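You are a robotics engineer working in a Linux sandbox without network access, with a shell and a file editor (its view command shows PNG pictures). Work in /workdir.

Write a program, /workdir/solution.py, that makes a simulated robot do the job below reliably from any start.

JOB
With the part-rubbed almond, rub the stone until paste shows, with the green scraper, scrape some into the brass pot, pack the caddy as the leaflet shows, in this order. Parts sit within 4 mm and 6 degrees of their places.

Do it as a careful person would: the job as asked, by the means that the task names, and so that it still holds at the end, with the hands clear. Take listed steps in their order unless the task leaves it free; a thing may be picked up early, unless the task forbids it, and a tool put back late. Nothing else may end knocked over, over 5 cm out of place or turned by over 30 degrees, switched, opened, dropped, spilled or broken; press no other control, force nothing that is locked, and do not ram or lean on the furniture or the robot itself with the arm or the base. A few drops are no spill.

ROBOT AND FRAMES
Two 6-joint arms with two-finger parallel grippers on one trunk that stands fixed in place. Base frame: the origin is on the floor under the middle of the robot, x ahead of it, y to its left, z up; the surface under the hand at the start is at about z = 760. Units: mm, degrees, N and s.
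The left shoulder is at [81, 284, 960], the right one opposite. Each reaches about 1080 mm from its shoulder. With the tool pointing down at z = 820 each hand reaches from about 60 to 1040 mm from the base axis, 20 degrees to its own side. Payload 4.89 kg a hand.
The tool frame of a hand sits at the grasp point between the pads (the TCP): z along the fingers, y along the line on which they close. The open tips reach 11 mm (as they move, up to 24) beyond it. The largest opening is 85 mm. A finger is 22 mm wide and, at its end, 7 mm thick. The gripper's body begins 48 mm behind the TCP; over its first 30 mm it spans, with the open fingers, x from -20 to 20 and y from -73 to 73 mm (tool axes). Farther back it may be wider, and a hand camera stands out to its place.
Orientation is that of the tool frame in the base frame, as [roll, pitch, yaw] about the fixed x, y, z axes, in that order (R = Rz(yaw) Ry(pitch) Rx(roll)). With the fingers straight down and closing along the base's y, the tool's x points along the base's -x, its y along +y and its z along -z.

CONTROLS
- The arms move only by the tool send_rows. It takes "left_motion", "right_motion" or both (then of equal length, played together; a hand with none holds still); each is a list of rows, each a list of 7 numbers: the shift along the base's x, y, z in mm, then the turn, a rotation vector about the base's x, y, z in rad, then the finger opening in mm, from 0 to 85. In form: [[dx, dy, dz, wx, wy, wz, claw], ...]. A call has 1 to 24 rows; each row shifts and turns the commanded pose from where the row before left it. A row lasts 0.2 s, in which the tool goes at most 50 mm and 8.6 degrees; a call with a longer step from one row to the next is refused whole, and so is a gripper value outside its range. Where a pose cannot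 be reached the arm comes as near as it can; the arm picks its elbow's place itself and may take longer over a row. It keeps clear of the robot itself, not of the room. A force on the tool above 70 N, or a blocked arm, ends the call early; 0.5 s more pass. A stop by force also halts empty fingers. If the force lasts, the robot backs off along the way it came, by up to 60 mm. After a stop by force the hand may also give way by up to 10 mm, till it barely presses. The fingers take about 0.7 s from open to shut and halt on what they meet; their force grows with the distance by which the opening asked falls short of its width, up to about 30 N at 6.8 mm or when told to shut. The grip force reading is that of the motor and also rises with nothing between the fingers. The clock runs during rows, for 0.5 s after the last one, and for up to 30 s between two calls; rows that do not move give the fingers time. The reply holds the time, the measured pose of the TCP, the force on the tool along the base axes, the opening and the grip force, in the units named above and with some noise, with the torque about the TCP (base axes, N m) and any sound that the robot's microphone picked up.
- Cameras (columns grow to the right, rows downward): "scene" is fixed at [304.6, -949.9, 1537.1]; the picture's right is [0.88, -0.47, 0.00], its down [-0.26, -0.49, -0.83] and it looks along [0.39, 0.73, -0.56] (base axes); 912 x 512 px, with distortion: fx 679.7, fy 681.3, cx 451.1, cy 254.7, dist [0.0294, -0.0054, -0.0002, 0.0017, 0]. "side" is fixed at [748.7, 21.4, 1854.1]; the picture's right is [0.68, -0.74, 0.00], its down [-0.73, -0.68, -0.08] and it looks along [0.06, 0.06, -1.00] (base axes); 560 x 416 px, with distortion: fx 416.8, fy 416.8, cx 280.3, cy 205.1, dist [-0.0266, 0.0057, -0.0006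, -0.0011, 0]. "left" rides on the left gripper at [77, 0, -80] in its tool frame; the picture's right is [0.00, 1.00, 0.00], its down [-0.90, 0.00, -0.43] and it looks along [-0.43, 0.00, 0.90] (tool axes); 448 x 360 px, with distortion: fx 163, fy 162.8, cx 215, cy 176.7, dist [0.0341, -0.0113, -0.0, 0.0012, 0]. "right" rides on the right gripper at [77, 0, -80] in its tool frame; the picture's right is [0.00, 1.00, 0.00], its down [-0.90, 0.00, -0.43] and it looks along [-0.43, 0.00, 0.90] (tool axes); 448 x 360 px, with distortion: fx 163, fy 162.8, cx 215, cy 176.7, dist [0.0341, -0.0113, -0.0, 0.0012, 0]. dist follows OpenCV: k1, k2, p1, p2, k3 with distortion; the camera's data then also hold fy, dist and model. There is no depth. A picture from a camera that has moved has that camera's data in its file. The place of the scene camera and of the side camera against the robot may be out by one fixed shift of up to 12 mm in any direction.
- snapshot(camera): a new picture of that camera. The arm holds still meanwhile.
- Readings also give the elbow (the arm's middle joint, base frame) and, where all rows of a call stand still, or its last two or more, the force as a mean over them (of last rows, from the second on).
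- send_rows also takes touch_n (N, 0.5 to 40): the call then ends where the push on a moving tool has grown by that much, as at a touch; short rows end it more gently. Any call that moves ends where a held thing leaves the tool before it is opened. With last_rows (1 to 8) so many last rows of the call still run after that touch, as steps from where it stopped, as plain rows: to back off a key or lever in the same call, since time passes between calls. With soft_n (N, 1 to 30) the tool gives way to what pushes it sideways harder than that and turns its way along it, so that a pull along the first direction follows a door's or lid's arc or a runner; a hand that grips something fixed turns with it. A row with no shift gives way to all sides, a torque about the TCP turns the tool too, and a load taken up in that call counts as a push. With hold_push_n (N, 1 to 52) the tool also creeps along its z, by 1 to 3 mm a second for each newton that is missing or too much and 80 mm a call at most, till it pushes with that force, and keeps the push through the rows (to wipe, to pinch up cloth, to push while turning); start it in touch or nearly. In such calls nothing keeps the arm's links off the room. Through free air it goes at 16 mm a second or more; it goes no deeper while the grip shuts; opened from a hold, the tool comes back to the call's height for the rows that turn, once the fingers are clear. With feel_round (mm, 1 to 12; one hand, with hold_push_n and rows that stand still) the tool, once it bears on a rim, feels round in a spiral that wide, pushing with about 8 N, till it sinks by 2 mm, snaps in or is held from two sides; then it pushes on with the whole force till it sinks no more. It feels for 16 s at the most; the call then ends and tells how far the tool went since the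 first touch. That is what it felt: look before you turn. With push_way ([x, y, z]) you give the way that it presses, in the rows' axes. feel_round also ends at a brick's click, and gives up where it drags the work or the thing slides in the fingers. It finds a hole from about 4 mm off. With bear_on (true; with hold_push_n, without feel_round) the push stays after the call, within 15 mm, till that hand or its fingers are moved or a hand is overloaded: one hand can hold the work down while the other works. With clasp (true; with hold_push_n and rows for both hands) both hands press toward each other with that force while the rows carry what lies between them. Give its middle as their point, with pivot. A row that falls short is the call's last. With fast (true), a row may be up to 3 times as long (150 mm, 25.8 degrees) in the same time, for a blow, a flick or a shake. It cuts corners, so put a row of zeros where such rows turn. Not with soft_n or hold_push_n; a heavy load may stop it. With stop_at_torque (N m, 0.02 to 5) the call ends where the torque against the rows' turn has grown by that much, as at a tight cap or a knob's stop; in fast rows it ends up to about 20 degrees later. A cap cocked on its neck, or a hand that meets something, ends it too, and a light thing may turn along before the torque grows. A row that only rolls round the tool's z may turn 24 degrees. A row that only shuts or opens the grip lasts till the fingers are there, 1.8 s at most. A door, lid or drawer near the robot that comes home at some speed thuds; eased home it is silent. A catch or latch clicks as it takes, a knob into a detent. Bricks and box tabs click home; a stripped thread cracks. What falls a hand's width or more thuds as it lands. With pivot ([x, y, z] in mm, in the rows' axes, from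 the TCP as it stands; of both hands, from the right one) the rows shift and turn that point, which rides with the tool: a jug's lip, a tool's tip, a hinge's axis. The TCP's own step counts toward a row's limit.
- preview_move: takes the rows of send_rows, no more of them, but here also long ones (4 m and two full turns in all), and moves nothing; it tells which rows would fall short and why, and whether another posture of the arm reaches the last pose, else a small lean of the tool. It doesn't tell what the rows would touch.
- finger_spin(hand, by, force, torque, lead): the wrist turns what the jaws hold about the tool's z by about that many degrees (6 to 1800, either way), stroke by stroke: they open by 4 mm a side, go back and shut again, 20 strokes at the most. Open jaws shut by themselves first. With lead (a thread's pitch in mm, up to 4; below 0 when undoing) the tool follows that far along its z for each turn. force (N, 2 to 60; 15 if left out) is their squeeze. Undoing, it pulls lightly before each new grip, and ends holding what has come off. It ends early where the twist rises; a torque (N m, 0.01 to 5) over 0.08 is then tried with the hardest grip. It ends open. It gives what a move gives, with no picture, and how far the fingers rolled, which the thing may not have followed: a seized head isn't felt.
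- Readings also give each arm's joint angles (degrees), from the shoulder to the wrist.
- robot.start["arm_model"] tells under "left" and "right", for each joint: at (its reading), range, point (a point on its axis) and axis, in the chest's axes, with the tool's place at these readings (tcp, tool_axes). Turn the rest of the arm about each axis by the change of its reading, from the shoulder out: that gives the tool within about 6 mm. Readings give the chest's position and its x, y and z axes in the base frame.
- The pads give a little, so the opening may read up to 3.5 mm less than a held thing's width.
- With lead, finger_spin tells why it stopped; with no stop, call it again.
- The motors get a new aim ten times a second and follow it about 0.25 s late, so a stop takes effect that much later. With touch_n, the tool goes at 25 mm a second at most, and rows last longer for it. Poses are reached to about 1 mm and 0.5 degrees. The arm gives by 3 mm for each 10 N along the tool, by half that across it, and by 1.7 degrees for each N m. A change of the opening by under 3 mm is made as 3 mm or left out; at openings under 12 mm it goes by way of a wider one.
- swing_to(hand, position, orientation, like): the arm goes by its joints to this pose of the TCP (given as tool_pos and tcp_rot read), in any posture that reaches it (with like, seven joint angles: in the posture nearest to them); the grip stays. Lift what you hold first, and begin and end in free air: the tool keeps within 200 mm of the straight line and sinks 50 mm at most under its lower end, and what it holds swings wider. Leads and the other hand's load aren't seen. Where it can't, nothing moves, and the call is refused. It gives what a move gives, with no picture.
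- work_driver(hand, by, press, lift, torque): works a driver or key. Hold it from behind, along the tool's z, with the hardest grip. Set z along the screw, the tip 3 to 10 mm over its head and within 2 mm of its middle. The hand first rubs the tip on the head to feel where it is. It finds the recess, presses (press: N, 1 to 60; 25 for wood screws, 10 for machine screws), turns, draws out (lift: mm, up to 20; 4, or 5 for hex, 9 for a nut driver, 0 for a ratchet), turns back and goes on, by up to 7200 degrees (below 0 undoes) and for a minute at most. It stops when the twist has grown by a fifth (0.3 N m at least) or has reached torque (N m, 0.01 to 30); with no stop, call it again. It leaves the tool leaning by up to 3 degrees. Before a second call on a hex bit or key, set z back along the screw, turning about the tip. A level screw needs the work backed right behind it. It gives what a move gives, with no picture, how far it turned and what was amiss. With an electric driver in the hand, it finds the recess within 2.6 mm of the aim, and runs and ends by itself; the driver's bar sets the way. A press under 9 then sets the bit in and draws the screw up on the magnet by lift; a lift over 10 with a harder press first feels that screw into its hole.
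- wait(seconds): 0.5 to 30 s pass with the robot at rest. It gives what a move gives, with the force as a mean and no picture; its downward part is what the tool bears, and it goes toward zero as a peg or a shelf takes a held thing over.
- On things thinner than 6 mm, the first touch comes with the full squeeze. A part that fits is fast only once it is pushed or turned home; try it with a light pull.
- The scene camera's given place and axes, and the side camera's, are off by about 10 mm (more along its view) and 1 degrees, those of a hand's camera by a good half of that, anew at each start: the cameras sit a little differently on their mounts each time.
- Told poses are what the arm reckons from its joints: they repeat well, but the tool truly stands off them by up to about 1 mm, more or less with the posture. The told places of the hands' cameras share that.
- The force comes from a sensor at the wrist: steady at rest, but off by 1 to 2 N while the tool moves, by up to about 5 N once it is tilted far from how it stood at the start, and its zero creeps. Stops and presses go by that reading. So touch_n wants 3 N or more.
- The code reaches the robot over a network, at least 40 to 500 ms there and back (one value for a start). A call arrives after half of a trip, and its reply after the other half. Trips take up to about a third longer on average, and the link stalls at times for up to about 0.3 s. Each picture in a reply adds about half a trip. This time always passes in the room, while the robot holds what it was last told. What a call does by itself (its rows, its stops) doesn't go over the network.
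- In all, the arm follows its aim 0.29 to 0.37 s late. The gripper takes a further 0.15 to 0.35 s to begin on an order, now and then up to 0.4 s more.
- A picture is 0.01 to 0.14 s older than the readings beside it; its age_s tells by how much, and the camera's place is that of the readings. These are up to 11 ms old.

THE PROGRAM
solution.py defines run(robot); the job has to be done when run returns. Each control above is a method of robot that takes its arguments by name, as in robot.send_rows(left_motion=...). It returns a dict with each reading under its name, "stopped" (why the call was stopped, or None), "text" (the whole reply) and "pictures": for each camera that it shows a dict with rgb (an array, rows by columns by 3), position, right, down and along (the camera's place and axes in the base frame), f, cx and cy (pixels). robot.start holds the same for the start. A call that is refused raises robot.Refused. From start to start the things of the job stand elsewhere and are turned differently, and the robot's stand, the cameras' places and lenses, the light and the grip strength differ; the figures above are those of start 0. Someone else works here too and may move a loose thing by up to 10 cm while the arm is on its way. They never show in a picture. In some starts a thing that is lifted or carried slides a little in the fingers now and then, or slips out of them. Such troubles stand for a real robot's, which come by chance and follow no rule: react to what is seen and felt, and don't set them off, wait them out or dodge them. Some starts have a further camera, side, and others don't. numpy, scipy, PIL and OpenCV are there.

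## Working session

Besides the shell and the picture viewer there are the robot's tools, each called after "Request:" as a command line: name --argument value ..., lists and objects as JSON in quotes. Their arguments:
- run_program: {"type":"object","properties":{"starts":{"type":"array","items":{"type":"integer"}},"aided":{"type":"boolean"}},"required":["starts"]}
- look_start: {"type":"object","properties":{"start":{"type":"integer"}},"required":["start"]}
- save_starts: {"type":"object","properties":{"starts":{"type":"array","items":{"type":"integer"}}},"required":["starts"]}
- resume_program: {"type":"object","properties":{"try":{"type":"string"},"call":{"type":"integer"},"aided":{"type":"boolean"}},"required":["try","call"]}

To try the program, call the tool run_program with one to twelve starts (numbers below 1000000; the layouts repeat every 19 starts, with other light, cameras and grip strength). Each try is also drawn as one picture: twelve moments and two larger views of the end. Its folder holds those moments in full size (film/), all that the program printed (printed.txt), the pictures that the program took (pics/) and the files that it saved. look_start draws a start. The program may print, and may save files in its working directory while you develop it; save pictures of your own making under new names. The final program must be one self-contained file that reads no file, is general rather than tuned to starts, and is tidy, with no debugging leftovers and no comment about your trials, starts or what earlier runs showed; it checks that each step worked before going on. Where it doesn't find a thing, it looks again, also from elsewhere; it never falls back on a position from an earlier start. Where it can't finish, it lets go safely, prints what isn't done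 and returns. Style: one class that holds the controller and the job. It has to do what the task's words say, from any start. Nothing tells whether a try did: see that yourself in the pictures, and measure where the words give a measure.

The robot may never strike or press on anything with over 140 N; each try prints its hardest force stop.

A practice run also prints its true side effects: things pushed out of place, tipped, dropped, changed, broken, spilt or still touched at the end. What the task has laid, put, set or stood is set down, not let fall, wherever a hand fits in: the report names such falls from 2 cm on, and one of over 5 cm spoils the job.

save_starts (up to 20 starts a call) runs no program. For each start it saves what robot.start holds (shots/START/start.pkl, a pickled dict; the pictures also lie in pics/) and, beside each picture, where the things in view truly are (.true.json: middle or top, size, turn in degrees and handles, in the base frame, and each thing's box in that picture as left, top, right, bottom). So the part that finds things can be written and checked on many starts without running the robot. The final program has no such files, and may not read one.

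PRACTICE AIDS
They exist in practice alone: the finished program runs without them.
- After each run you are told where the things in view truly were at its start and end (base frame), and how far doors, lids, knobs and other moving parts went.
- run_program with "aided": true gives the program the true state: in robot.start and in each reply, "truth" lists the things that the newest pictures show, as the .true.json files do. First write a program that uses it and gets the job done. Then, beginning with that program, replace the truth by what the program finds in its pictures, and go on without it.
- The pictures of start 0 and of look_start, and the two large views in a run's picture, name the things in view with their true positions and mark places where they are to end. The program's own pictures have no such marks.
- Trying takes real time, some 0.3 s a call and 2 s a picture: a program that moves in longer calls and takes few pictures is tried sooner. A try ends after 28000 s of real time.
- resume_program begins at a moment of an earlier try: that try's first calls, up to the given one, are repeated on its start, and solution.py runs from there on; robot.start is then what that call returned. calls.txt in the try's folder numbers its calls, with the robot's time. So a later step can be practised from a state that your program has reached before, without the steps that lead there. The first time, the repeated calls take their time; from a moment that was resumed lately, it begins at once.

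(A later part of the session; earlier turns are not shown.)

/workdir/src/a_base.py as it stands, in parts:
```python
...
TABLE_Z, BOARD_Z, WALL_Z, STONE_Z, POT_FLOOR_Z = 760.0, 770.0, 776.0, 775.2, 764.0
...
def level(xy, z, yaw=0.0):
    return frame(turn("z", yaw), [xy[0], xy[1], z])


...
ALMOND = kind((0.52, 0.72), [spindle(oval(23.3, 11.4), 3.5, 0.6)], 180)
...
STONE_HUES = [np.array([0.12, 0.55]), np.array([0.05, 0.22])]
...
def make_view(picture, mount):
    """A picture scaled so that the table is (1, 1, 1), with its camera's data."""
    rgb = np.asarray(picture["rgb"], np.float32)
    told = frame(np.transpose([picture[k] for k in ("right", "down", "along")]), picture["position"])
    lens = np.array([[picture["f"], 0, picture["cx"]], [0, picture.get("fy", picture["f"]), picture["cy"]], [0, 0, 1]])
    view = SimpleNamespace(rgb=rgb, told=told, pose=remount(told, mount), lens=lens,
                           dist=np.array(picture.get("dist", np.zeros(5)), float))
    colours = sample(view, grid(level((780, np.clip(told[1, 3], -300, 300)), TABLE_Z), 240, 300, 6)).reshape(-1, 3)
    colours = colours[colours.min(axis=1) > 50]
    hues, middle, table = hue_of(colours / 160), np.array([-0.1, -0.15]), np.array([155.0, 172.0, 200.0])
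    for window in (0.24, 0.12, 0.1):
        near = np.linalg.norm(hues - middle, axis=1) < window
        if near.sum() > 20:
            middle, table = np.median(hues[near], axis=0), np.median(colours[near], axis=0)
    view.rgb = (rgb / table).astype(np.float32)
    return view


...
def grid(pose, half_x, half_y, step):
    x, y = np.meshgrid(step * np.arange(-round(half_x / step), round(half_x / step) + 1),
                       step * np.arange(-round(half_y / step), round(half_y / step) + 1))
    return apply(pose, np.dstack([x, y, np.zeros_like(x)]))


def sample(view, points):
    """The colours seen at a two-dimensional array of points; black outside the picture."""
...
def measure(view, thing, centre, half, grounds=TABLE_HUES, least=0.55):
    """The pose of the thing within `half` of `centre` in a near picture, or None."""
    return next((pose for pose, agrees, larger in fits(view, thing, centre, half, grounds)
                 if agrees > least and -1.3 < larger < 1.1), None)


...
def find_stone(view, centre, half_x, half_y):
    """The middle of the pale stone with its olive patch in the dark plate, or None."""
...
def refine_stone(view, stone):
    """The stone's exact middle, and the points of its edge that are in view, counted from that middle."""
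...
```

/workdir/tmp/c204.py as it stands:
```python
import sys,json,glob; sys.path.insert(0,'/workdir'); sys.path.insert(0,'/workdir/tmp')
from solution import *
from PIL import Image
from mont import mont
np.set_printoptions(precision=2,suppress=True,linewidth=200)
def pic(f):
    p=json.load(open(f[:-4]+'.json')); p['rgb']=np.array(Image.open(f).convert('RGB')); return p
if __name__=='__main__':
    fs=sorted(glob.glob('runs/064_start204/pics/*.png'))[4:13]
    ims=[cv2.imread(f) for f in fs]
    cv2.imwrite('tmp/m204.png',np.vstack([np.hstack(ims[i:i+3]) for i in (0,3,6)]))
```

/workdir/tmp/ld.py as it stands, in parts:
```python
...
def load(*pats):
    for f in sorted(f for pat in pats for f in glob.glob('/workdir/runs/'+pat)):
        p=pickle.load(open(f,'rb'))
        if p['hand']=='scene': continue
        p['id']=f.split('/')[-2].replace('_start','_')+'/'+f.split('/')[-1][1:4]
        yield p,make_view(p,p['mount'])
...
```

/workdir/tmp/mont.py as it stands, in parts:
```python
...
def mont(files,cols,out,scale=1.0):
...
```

```bash
cd /workdir && cat > tmp/s5057.py <<'EOF'
from c204 import *
ims=[]
for n in ('023','025','032','306','313','319','326','332','339'):
    f=f'runs/106_start5057/pics/{n}_right.png'
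    v=make_view(pic(f),np.zeros(6))
    P=level((880,-65),STONE_Z)
    im=np.clip(sample(v,grid(P,110,110,0.7))*[155,172,200],0,255).astype(np.uint8)[::-1,:,::-1].copy()
    st=find_stone(v,P,200,200)
    al=None
    if st is not None:
        st,_=refine_stone(v,st)
    if st is not None:
        al=measure(v,ALMOND,st,50,STONE_HUES)
    print(n,None if st is None else st[:3,3],None if al is None else al[:3,3])
    cv2.putText(im,n,(2,12),0,0.5,(0,255,255),1); ims.append(im)
mont(ims,5,'tmp/s5057.png',1)
EOF
python3 tmp/s5057.py; grep -n "STONE_Z\b" src/a_base.py | head -3; grep -n "FINGERTIP\|HOLD_GAP" src/a_base.py src/b_plan.py | head
```

```text
023 [907.36 -64.95 775.2 ] [897.61 -74.69 775.2 ]
025 [901.27 -65.73 775.2 ] [898.39 -82.32 775.2 ]
032 [891.4  -58.27 775.2 ] [886.46 -73.21 775.2 ]
306 [869.63 -60.38 775.2 ] None
313 [869.6  -60.94 775.2 ] None
319 [869.33 -61.03 775.2 ] None
326 [870.34 -60.57 775.2 ] None
332 [869.37 -60.65 775.2 ] None
339 [889.63 -58.28 775.2 ] None
16:TABLE_Z, BOARD_Z, WALL_Z, STONE_Z, POT_FLOOR_Z = 760.0, 770.0, 776.0, 775.2, 764.0
458:    points = grid(level(centre[:2, 3], STONE_Z), half_x, half_y, step)
470:    return level(points[np.unravel_index(score.argmax(), score.shape)], STONE_Z)
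src/b_plan.py:6:HOLD_GAP = 13.0
src/b_plan.py:11:FINGERTIP = (11.0, 0.0, 24.3)
src/b_plan.py:53:    return tool_pose(stone[:3, 3] + (min(radius, 59) - 11) * way(place), side + 180, 44, FINGERTIP)
src/b_plan.py:64:                room = clearance(hand_balls([pose], HOLD_GAP), obstacles)
src/b_plan.py:71:                       and clearance(hand_balls([each], HOLD_GAP), obstacles) > 9), pose)
src/b_plan.py:76:    holder = hand_balls([raised(hold, height) for height in (0, 30, 60)], HOLD_GAP)
```

View /workdir/tmp/s5057.png

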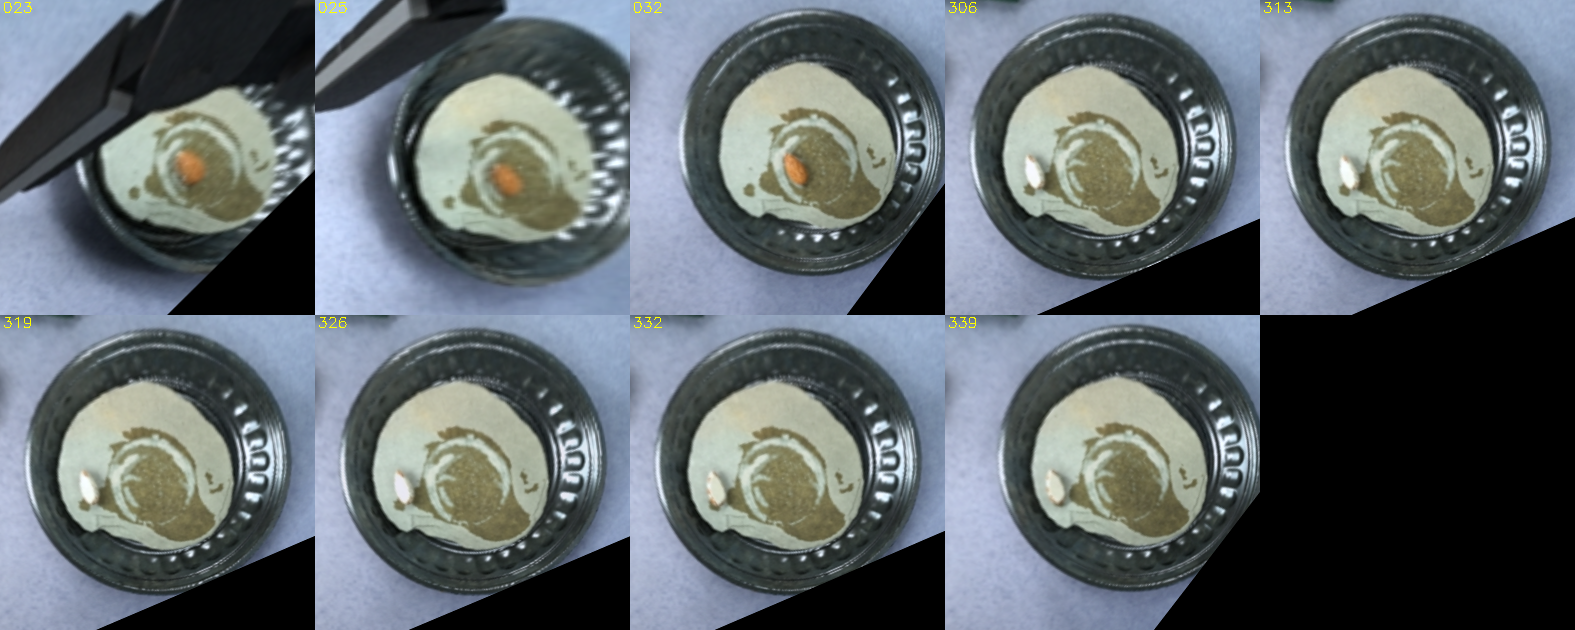

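```bash
cd /workdir && cat > tmp/s5057b.py <<'EOF'
from c204 import *
ims=[]
for d,c in (('106_start5057',(875,-65)),('106_start5058',(882,8)),('105_start5030',None)):
    fs=sorted(glob.glob(f'runs/{d}/pics/*.png'))[13:]
    row=[]
    for f in fs[:26]:
        v=make_view(pic(f),np.zeros(6))
        pos=np.array(json.load(open(f[:-4]+'.json'))['position'])
        if c is None:
            st=find_stone(v,level(pos[:2],STONE_Z),200,200)
            if st is None: continue
            c=st[:2,3]
        if np.linalg.norm(pos[:2]-c)>110 or pos[2]>975: continue
        P=level(c,STONE_Z)
        im=np.clip(sample(v,grid(P,75,75,0.85))*[155,172,200],0,255).astype(np.uint8)[::-1,:,::-1].copy()
        cv2.putText(im,d[-4:]+' '+f.split('/')[-1][:3],(2,12),0,0.45,(0,255,255),1); row.append(im)
    row=row[:14]+[np.zeros_like(row[0])]*(14-len(row[:14]))
    ims+=row
mont(ims,7,'tmp/s5057b.png',1)
EOF
python3 tmp/s5057b.py; grep -n "RUBS\|RUB_FORCE\|RUB_SWING\|NEST_GAP" src/a_base.py src/b_plan.py; sed -n 1,175p src/b_plan.py
```

```text
src/b_plan.py:5:NEST_GAP = 8.6          # the almond wedges between fingertips this far apart
src/b_plan.py:7:RUB_FORCE = 4.5
src/b_plan.py:8:RUB_SWING = 15.0
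src/b_plan.py:9:RUBS, LEAST_RUBS = 40, 10       # of four strokes to and fro each
src/b_plan.py:94:        points = start, plan.aside, plan.patch - RUB_SWING * across, plan.patch + RUB_SWING * across
src/b_plan.py:98:                room, plan.hold = plan_hold(OTHER[hand], stone, edge, hand_balls(poses, NEST_GAP + 2))


# ------------------------------------------------------------------ plans

NEST_GAP = 8.6          # the almond wedges between fingertips this far apart
HOLD_GAP = 13.0
RUB_FORCE = 4.5
RUB_SWING = 15.0
RUBS, LEAST_RUBS = 40, 10       # of four strokes to and fro each
LEAST_DAB, GOOD_DAB = 10.0, 18.0
FINGERTIP = (11.0, 0.0, 24.3)
BLADE_EDGE = (60.0, 0.0, 0.0)
CADDY_SHIFT = np.array([-42.0, 0.0, 0.0])
WORK_AREA = level((760, -80), TABLE_Z)
LOOKOUTS = (600, -250), (600, 200), (760, -150), (740, 350), (480, -550), (450, 450), (720, -600), (450, -50)


def best(options):
    """The rest of the option whose first item is the greatest, or None."""
    return max(options, key=lambda option: option[0])[1:] if options else None


def stretch(hand, poses):
    return max(np.linalg.norm(arm_plane(hand, pose)[2]) for pose in poses)


def plan_grip(name, pose, goal=None, hands=tuple(SIDE), headings=(0, 180)):
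    """The hand and grip, as upright and easy as can be, that reach a part and its goal; or None."""
    part, options = PARTS[name], []
    ends = [pose] if goal is None else [pose, goal if part.period else frame(pose[:3, :3], goal[:3, 3])]
    for lean in (0, 8, -8, 16, -16, 24, -24):
        tips = (part.hold, 0, part.tips + 11 * abs(np.sin(np.radians(lean))))
        for hand in hands:
            for heading in headings if part.period else range(0, 360, 15):
                grip = tool_pose(tips, heading + part.skew, lean, (0, 0, tip_length(part.width)))
                poses = [raised(end @ grip, height) for end in ends for height in (0, 70)]
                if reaches(hand, *poses):
                    twist = max(abs(heading_and_tilt(hand, each)[0]) for each in poses)
                    options.append((-stretch(hand, poses) - 0.5 * twist - 40 * abs(lean), hand, grip))
    return best(options)


def plan_scraper_grip(pose):
    """The scraper is held with its blade under the camera, by the hand on the pot's side if that reaches it."""
    hand = "right" if plan_grip("scraper", pose, None, ("right",)) else "left"
    return plan_grip("scraper", pose, None, (hand,), (180,))


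def press_pose(stone, edge, place, side):
    """The pose that sets the fingertips near the stone's edge at the bearing `place`, the hand leaning to `side`."""
    near = edge[np.abs(wrap(bearing(edge.T) - place)) < 15]
    radius = np.linalg.norm(near, axis=1).min() if len(near) > 2 else 50
    return tool_pose(stone[:3, 3] + (min(radius, 59) - 11) * way(place), side + 180, 44, FINGERTIP)


def plan_hold(hand, stone, edge, obstacles):
    """The room that is left, and the pose in which this hand holds the stone down farthest from the obstacles.
    Spare room is spent on holding nearer the middle, where the plate turns less easily."""
    options = []
    for place in SIDE[hand] * np.arange(70, 191, 10):
        for side in SIDE[hand] * np.arange(90, 171, 10):
            pose = press_pose(stone, edge, place, side)
            if abs(place - side) <= 30 and reaches(hand, pose, raised(pose, 50)):
                room = clearance(hand_balls([pose], HOLD_GAP), obstacles)
                options.append((room - 0.02 * abs(place - side), room, place, pose))
    if not options:
        return -np.inf, None
    room, place, pose = best(options)
    inner = (moved(pose, -inset * way(place)) for inset in (12, 8, 4))
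    return room, next((each for each in inner if reaches(hand, each, raised(each, 50))
                       and clearance(hand_balls([each], HOLD_GAP), obstacles) > 9), pose)


def waiting_pose(hand, work, hold):
    """A pose beside the hand's work that leaves the other hand room to come down on the stone."""
    holder = hand_balls([raised(hold, height) for height in (0, 30, 60)], HOLD_GAP)
    poses = [moved(work, 95 * way(SIDE[hand] * angle) + [0, 0, 35]) for angle in (120, 100, 80)]
    return max(poses, key=lambda pose: (reaches(hand, pose), min(clearance(holder, hand_balls([pose], 17)), 30)))


def nest_pose(point, heading, lean):
    """The pose in which an almond at this point sits between the fingertips: at their middle or low corners."""
    return tool_pose([point[0], point[1], STONE_Z + 2.5], heading, lean, (np.clip(2 * lean, -12, 12), 0, 24.2))


def plan_rub(stone, edge, almond):
    """Which hand rubs and how, where the almond is left afterwards, and where the other hand holds the stone."""
    plans = [SimpleNamespace(hand=None, worth=-np.inf)]
    start, across = almond[:3, 3], almond[:3, 1] * np.sign(almond[1, 1])
    central = start + across * ((stone[:3, 3] - start) @ across)
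    for hand, flip, (patch, aside) in product(SIDE, (0, 180), ((-7, -36), (-7, 23), (0, -31), (0, 31))):
        plan = SimpleNamespace(hand=hand, heading=bearing(almond[:, 0]) + flip,
                               patch=central + patch * across, aside=central + aside * across)
        points = start, plan.aside, plan.patch - RUB_SWING * across, plan.patch + RUB_SWING * across
        for plan.lean in sorted(range(-24, 25, 3), key=abs):
            poses = [raised(nest_pose(point, plan.heading, plan.lean), up) for point in points for up in (0, 20)]
            if reaches(hand, *poses):
                room, plan.hold = plan_hold(OTHER[hand], stone, edge, hand_balls(poses, NEST_GAP + 2))
                plan.worth = (min(3 * room - 12, room, 10) - 2 * abs(plan.lean) - 0.5 * patch - 0.03 * aside
                              + 0.5 * way(plan.heading)[0] - 0.5 * max(stretch(hand, poses) - 802, 0))
                plans += [plan] if room > -2 else []
                break
    return max(plans, key=lambda plan: plan.worth)


def plan_scrape(hand, grip, stone, edge, middle, almond, swings):
    """Strokes of the blade that cover the rubbed patch and spare the almond, and where the other hand holds the stone.
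    Their direction is one of the swings, which comes first in the answer."""
    body = np.zeros((0, 3)) if almond is None else apply(almond, ALMOND.solids[0][::6])
    options = []
    for swing, slope in product(swings, (32, 38, 44, 50)):
        heading = outward(hand, middle) - SIDE[hand] * swing
        ahead, across = way(heading), way(heading + 90)
        strokes, covered = [], 0
        for lane in (0, -13, 13):
            points = middle + lane * across + np.outer(np.arange(22, -25, -2), ahead)
            poses = [blade_pose(grip, point, heading, slope) for point in points]
            free = [reaches(hand, pose) and np.linalg.norm(point - stone[:3, 3]) < 38
                    and not np.any((np.abs((body - point) @ across) < 12.5) & (np.abs((body - point) @ ahead - 3) < 7))
                    for point, pose in zip(points, poses)]
            for piece, in ndimage.find_objects(ndimage.label(free)[0]):
                if len(poses[piece]) > 6:
                    strokes.append((poses[piece][0], poses[piece][-1]))
                    covered += len(poses[piece])
        if strokes:
            swept = [moved(first, share * (last - first)[:3, 3] + [0, 0, height])
                     for (first, last), share, height in product(strokes, (0, 0.5, 1), (0, 15))]
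            obstacles = np.vstack([hand_balls(swept, 14), np.c_[body, np.full(len(body), -4)]]
                                  + [[*apply(pose @ np.linalg.inv(grip), (55, 0, 0)), 9] for pose in swept])
            room, hold = plan_hold(OTHER[hand], stone, edge, obstacles)
            if room > 0:
                options.append((covered + 4 * min(room, 7) - 0.3 * abs(slope - 38), swing, strokes, hold))
    return best(options)


def blade_pose(grip, point, heading, slope):
    """The pose that sets the blade's edge on a point, the handle rising by `slope` toward `heading`."""
    inside = np.linalg.inv(grip)
    return tool_pose(point, heading, slope - np.degrees(np.arcsin(inside[2, 0])), apply(inside, BLADE_EDGE))
```

View /workdir/tmp/s5057b.png

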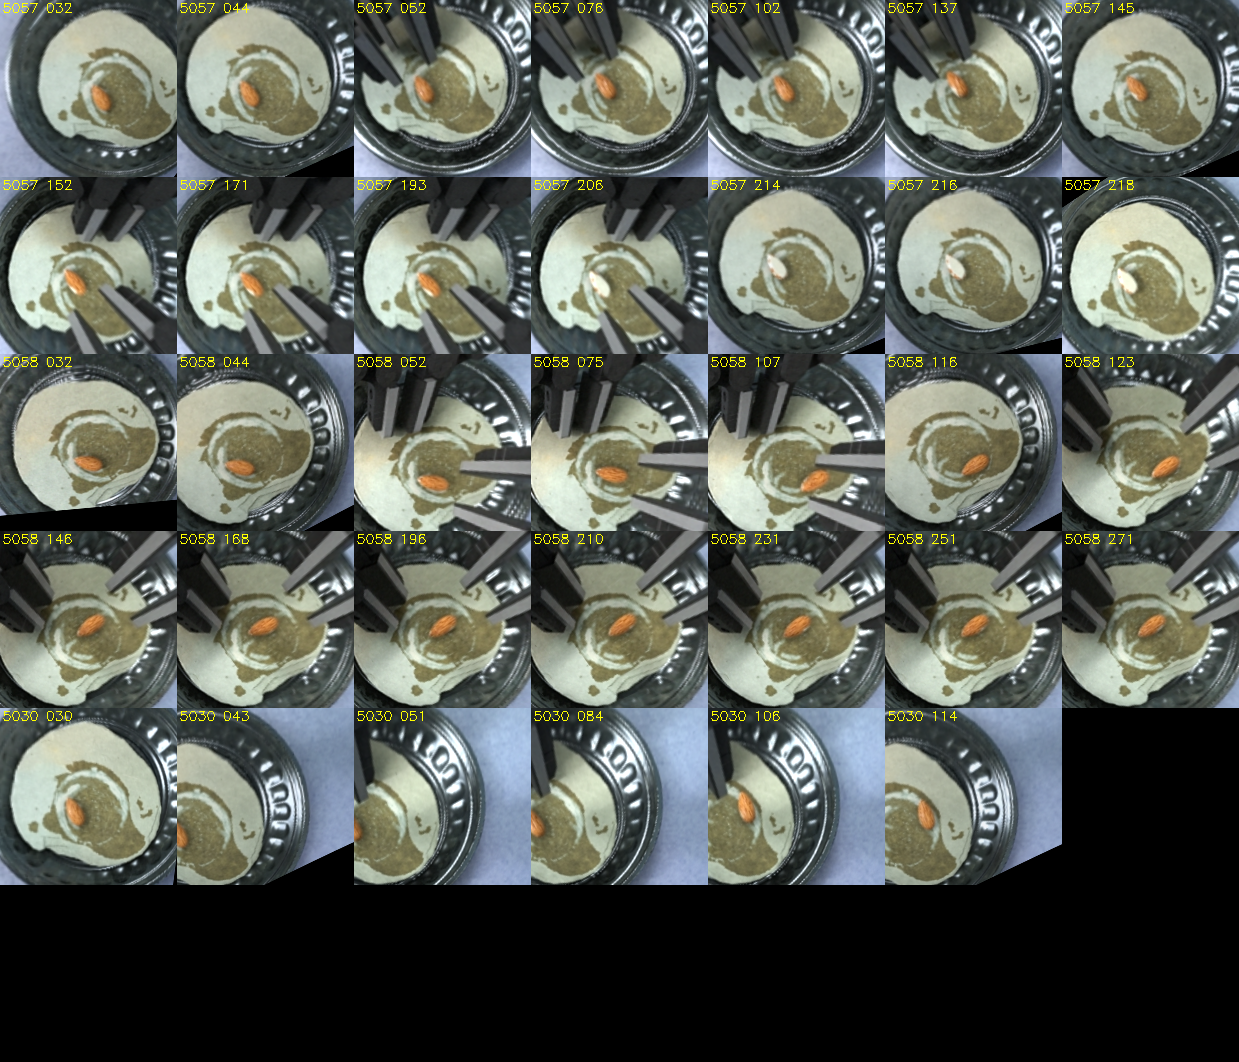

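```bash
cd /workdir && cmp solution.py runs/106_start5057/solution.py && cmp solution.py runs/105_start5024/solution.py && echo "identical to the file that ran in runs 105 and 106"; sed -n 1,16p solution.py; echo ---; grep -nE "open\(|imread|imwrite|pickle|np\.(load|save)|truth|debug|dbg|TODO|trial|start [0-9]|time\.sleep" solution.py; echo "--- classes/prints"; grep -nE "^class |print\(" solution.py; echo "--- messages in the 22 tries"; for d in runs/105_* runs/106_*; do sed "s|^|${d##*start}: |" $d/printed.txt | grep -v ": Done.$"; done; echo; cat runs/105_*/printed.txt runs/106_*/printed.txt | grep -o "Done\." | wc -l; python3 -c "
S=[5024,5025,5030,*range(5032,5040),5056,5057,5058,5059,5060,5061,5064,5065,5066,5067,5069]
print(len(S), sorted({s%19 for s in S}))"
```

```text
identical to the file that ran in runs 105 and 106
"""Rubs the almond to paste on the stone, scrapes paste into the pot and packs the caddy.

Poses are 4 x 4 matrices in the base frame; lengths are in mm, angles in degrees.
A thing's own frame lies in the middle of its underside, with x along its length.
"""
from itertools import product
from types import SimpleNamespace

import cv2
import numpy as np
from scipy import ndimage
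from scipy.optimize import least_squares
from scipy.spatial.distance import cdist
from scipy.spatial.transform import Rotation

TABLE_Z, BOARD_Z, WALL_Z, STONE_Z, POT_FLOOR_Z = 760.0, 770.0, 776.0, 775.2, 764.0
---
558:def pot_is_open(view, lid_slot):
565:                 if agrees > 0.3 and (apart(pose, slot) > 12 or not pot_is_open(view, slot))), None)
578:    if name == "lid" and pot_is_open(view, slot):
--- classes/prints
725:class Job:
761:        print("Not done: " + ", ".join(undone) if undone else "Done.")
769:                print(f"Trying to {words}: {trouble}")
784:                print(f"Clearing the hands: {trouble}")
1414:            print(f"The {name} was felt to sink into its place and shows nowhere else, so it is left there.")
--- messages in the 22 tries
5024: Trying to pack the lid: the lid does not sink into its place
5024: Trying to pack the lid: the lid does not sink into its place
5024: Trying to pack the lid: the lid slipped out of the fingers
5030: Trying to rub the stone: the almond does not lie as it was left
5035: Trying to rub the stone: the stone creeps away under the fingertips
5036: Trying to rub the stone: the stone creeps away under the fingertips
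5038: Trying to rub the stone: the stone creeps away under the fingertips
5038: Trying to pack the pot: the pot slipped out of the fingers
5039: Trying to scrape paste into the pot: the scraper has tipped in the fingers
5039: Trying to pack the turmeric: the turmeric slipped out of the fingers
5057: Trying to rub the stone: the stone creeps away under the fingertips
5057: Trying to rub the stone: the almond does not lie as it was left
5057: Trying to put the stone back: the fingertips did not come down at the height they should
5057: Trying to put the stone back: the fingertips did not come down at the height they should
5057: Trying to put the stone back: the fingertips did not come down at the height they should
5057: Trying to put the stone back: the fingertips did not come down at the height they should
5058: Trying to rub the stone: the almond does not lie as it was left
5059: Trying to pack the turmeric: the turmeric slipped out of the fingers
5065: Trying to pack the lid: the lid slipped out of the fingers
5065: Trying to pack the lid: the lid does not sink into its place
5065: Clearing the hands: the lid slipped out of the fingers
5069: Trying to pack the scraper: the scraper does not sink into its place

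22
22 [0, 1, 2, 3, 4, 5, 6, 7, 8, 9, 10, 11, 12, 13, 14, 15, 16, 17, 18]
```

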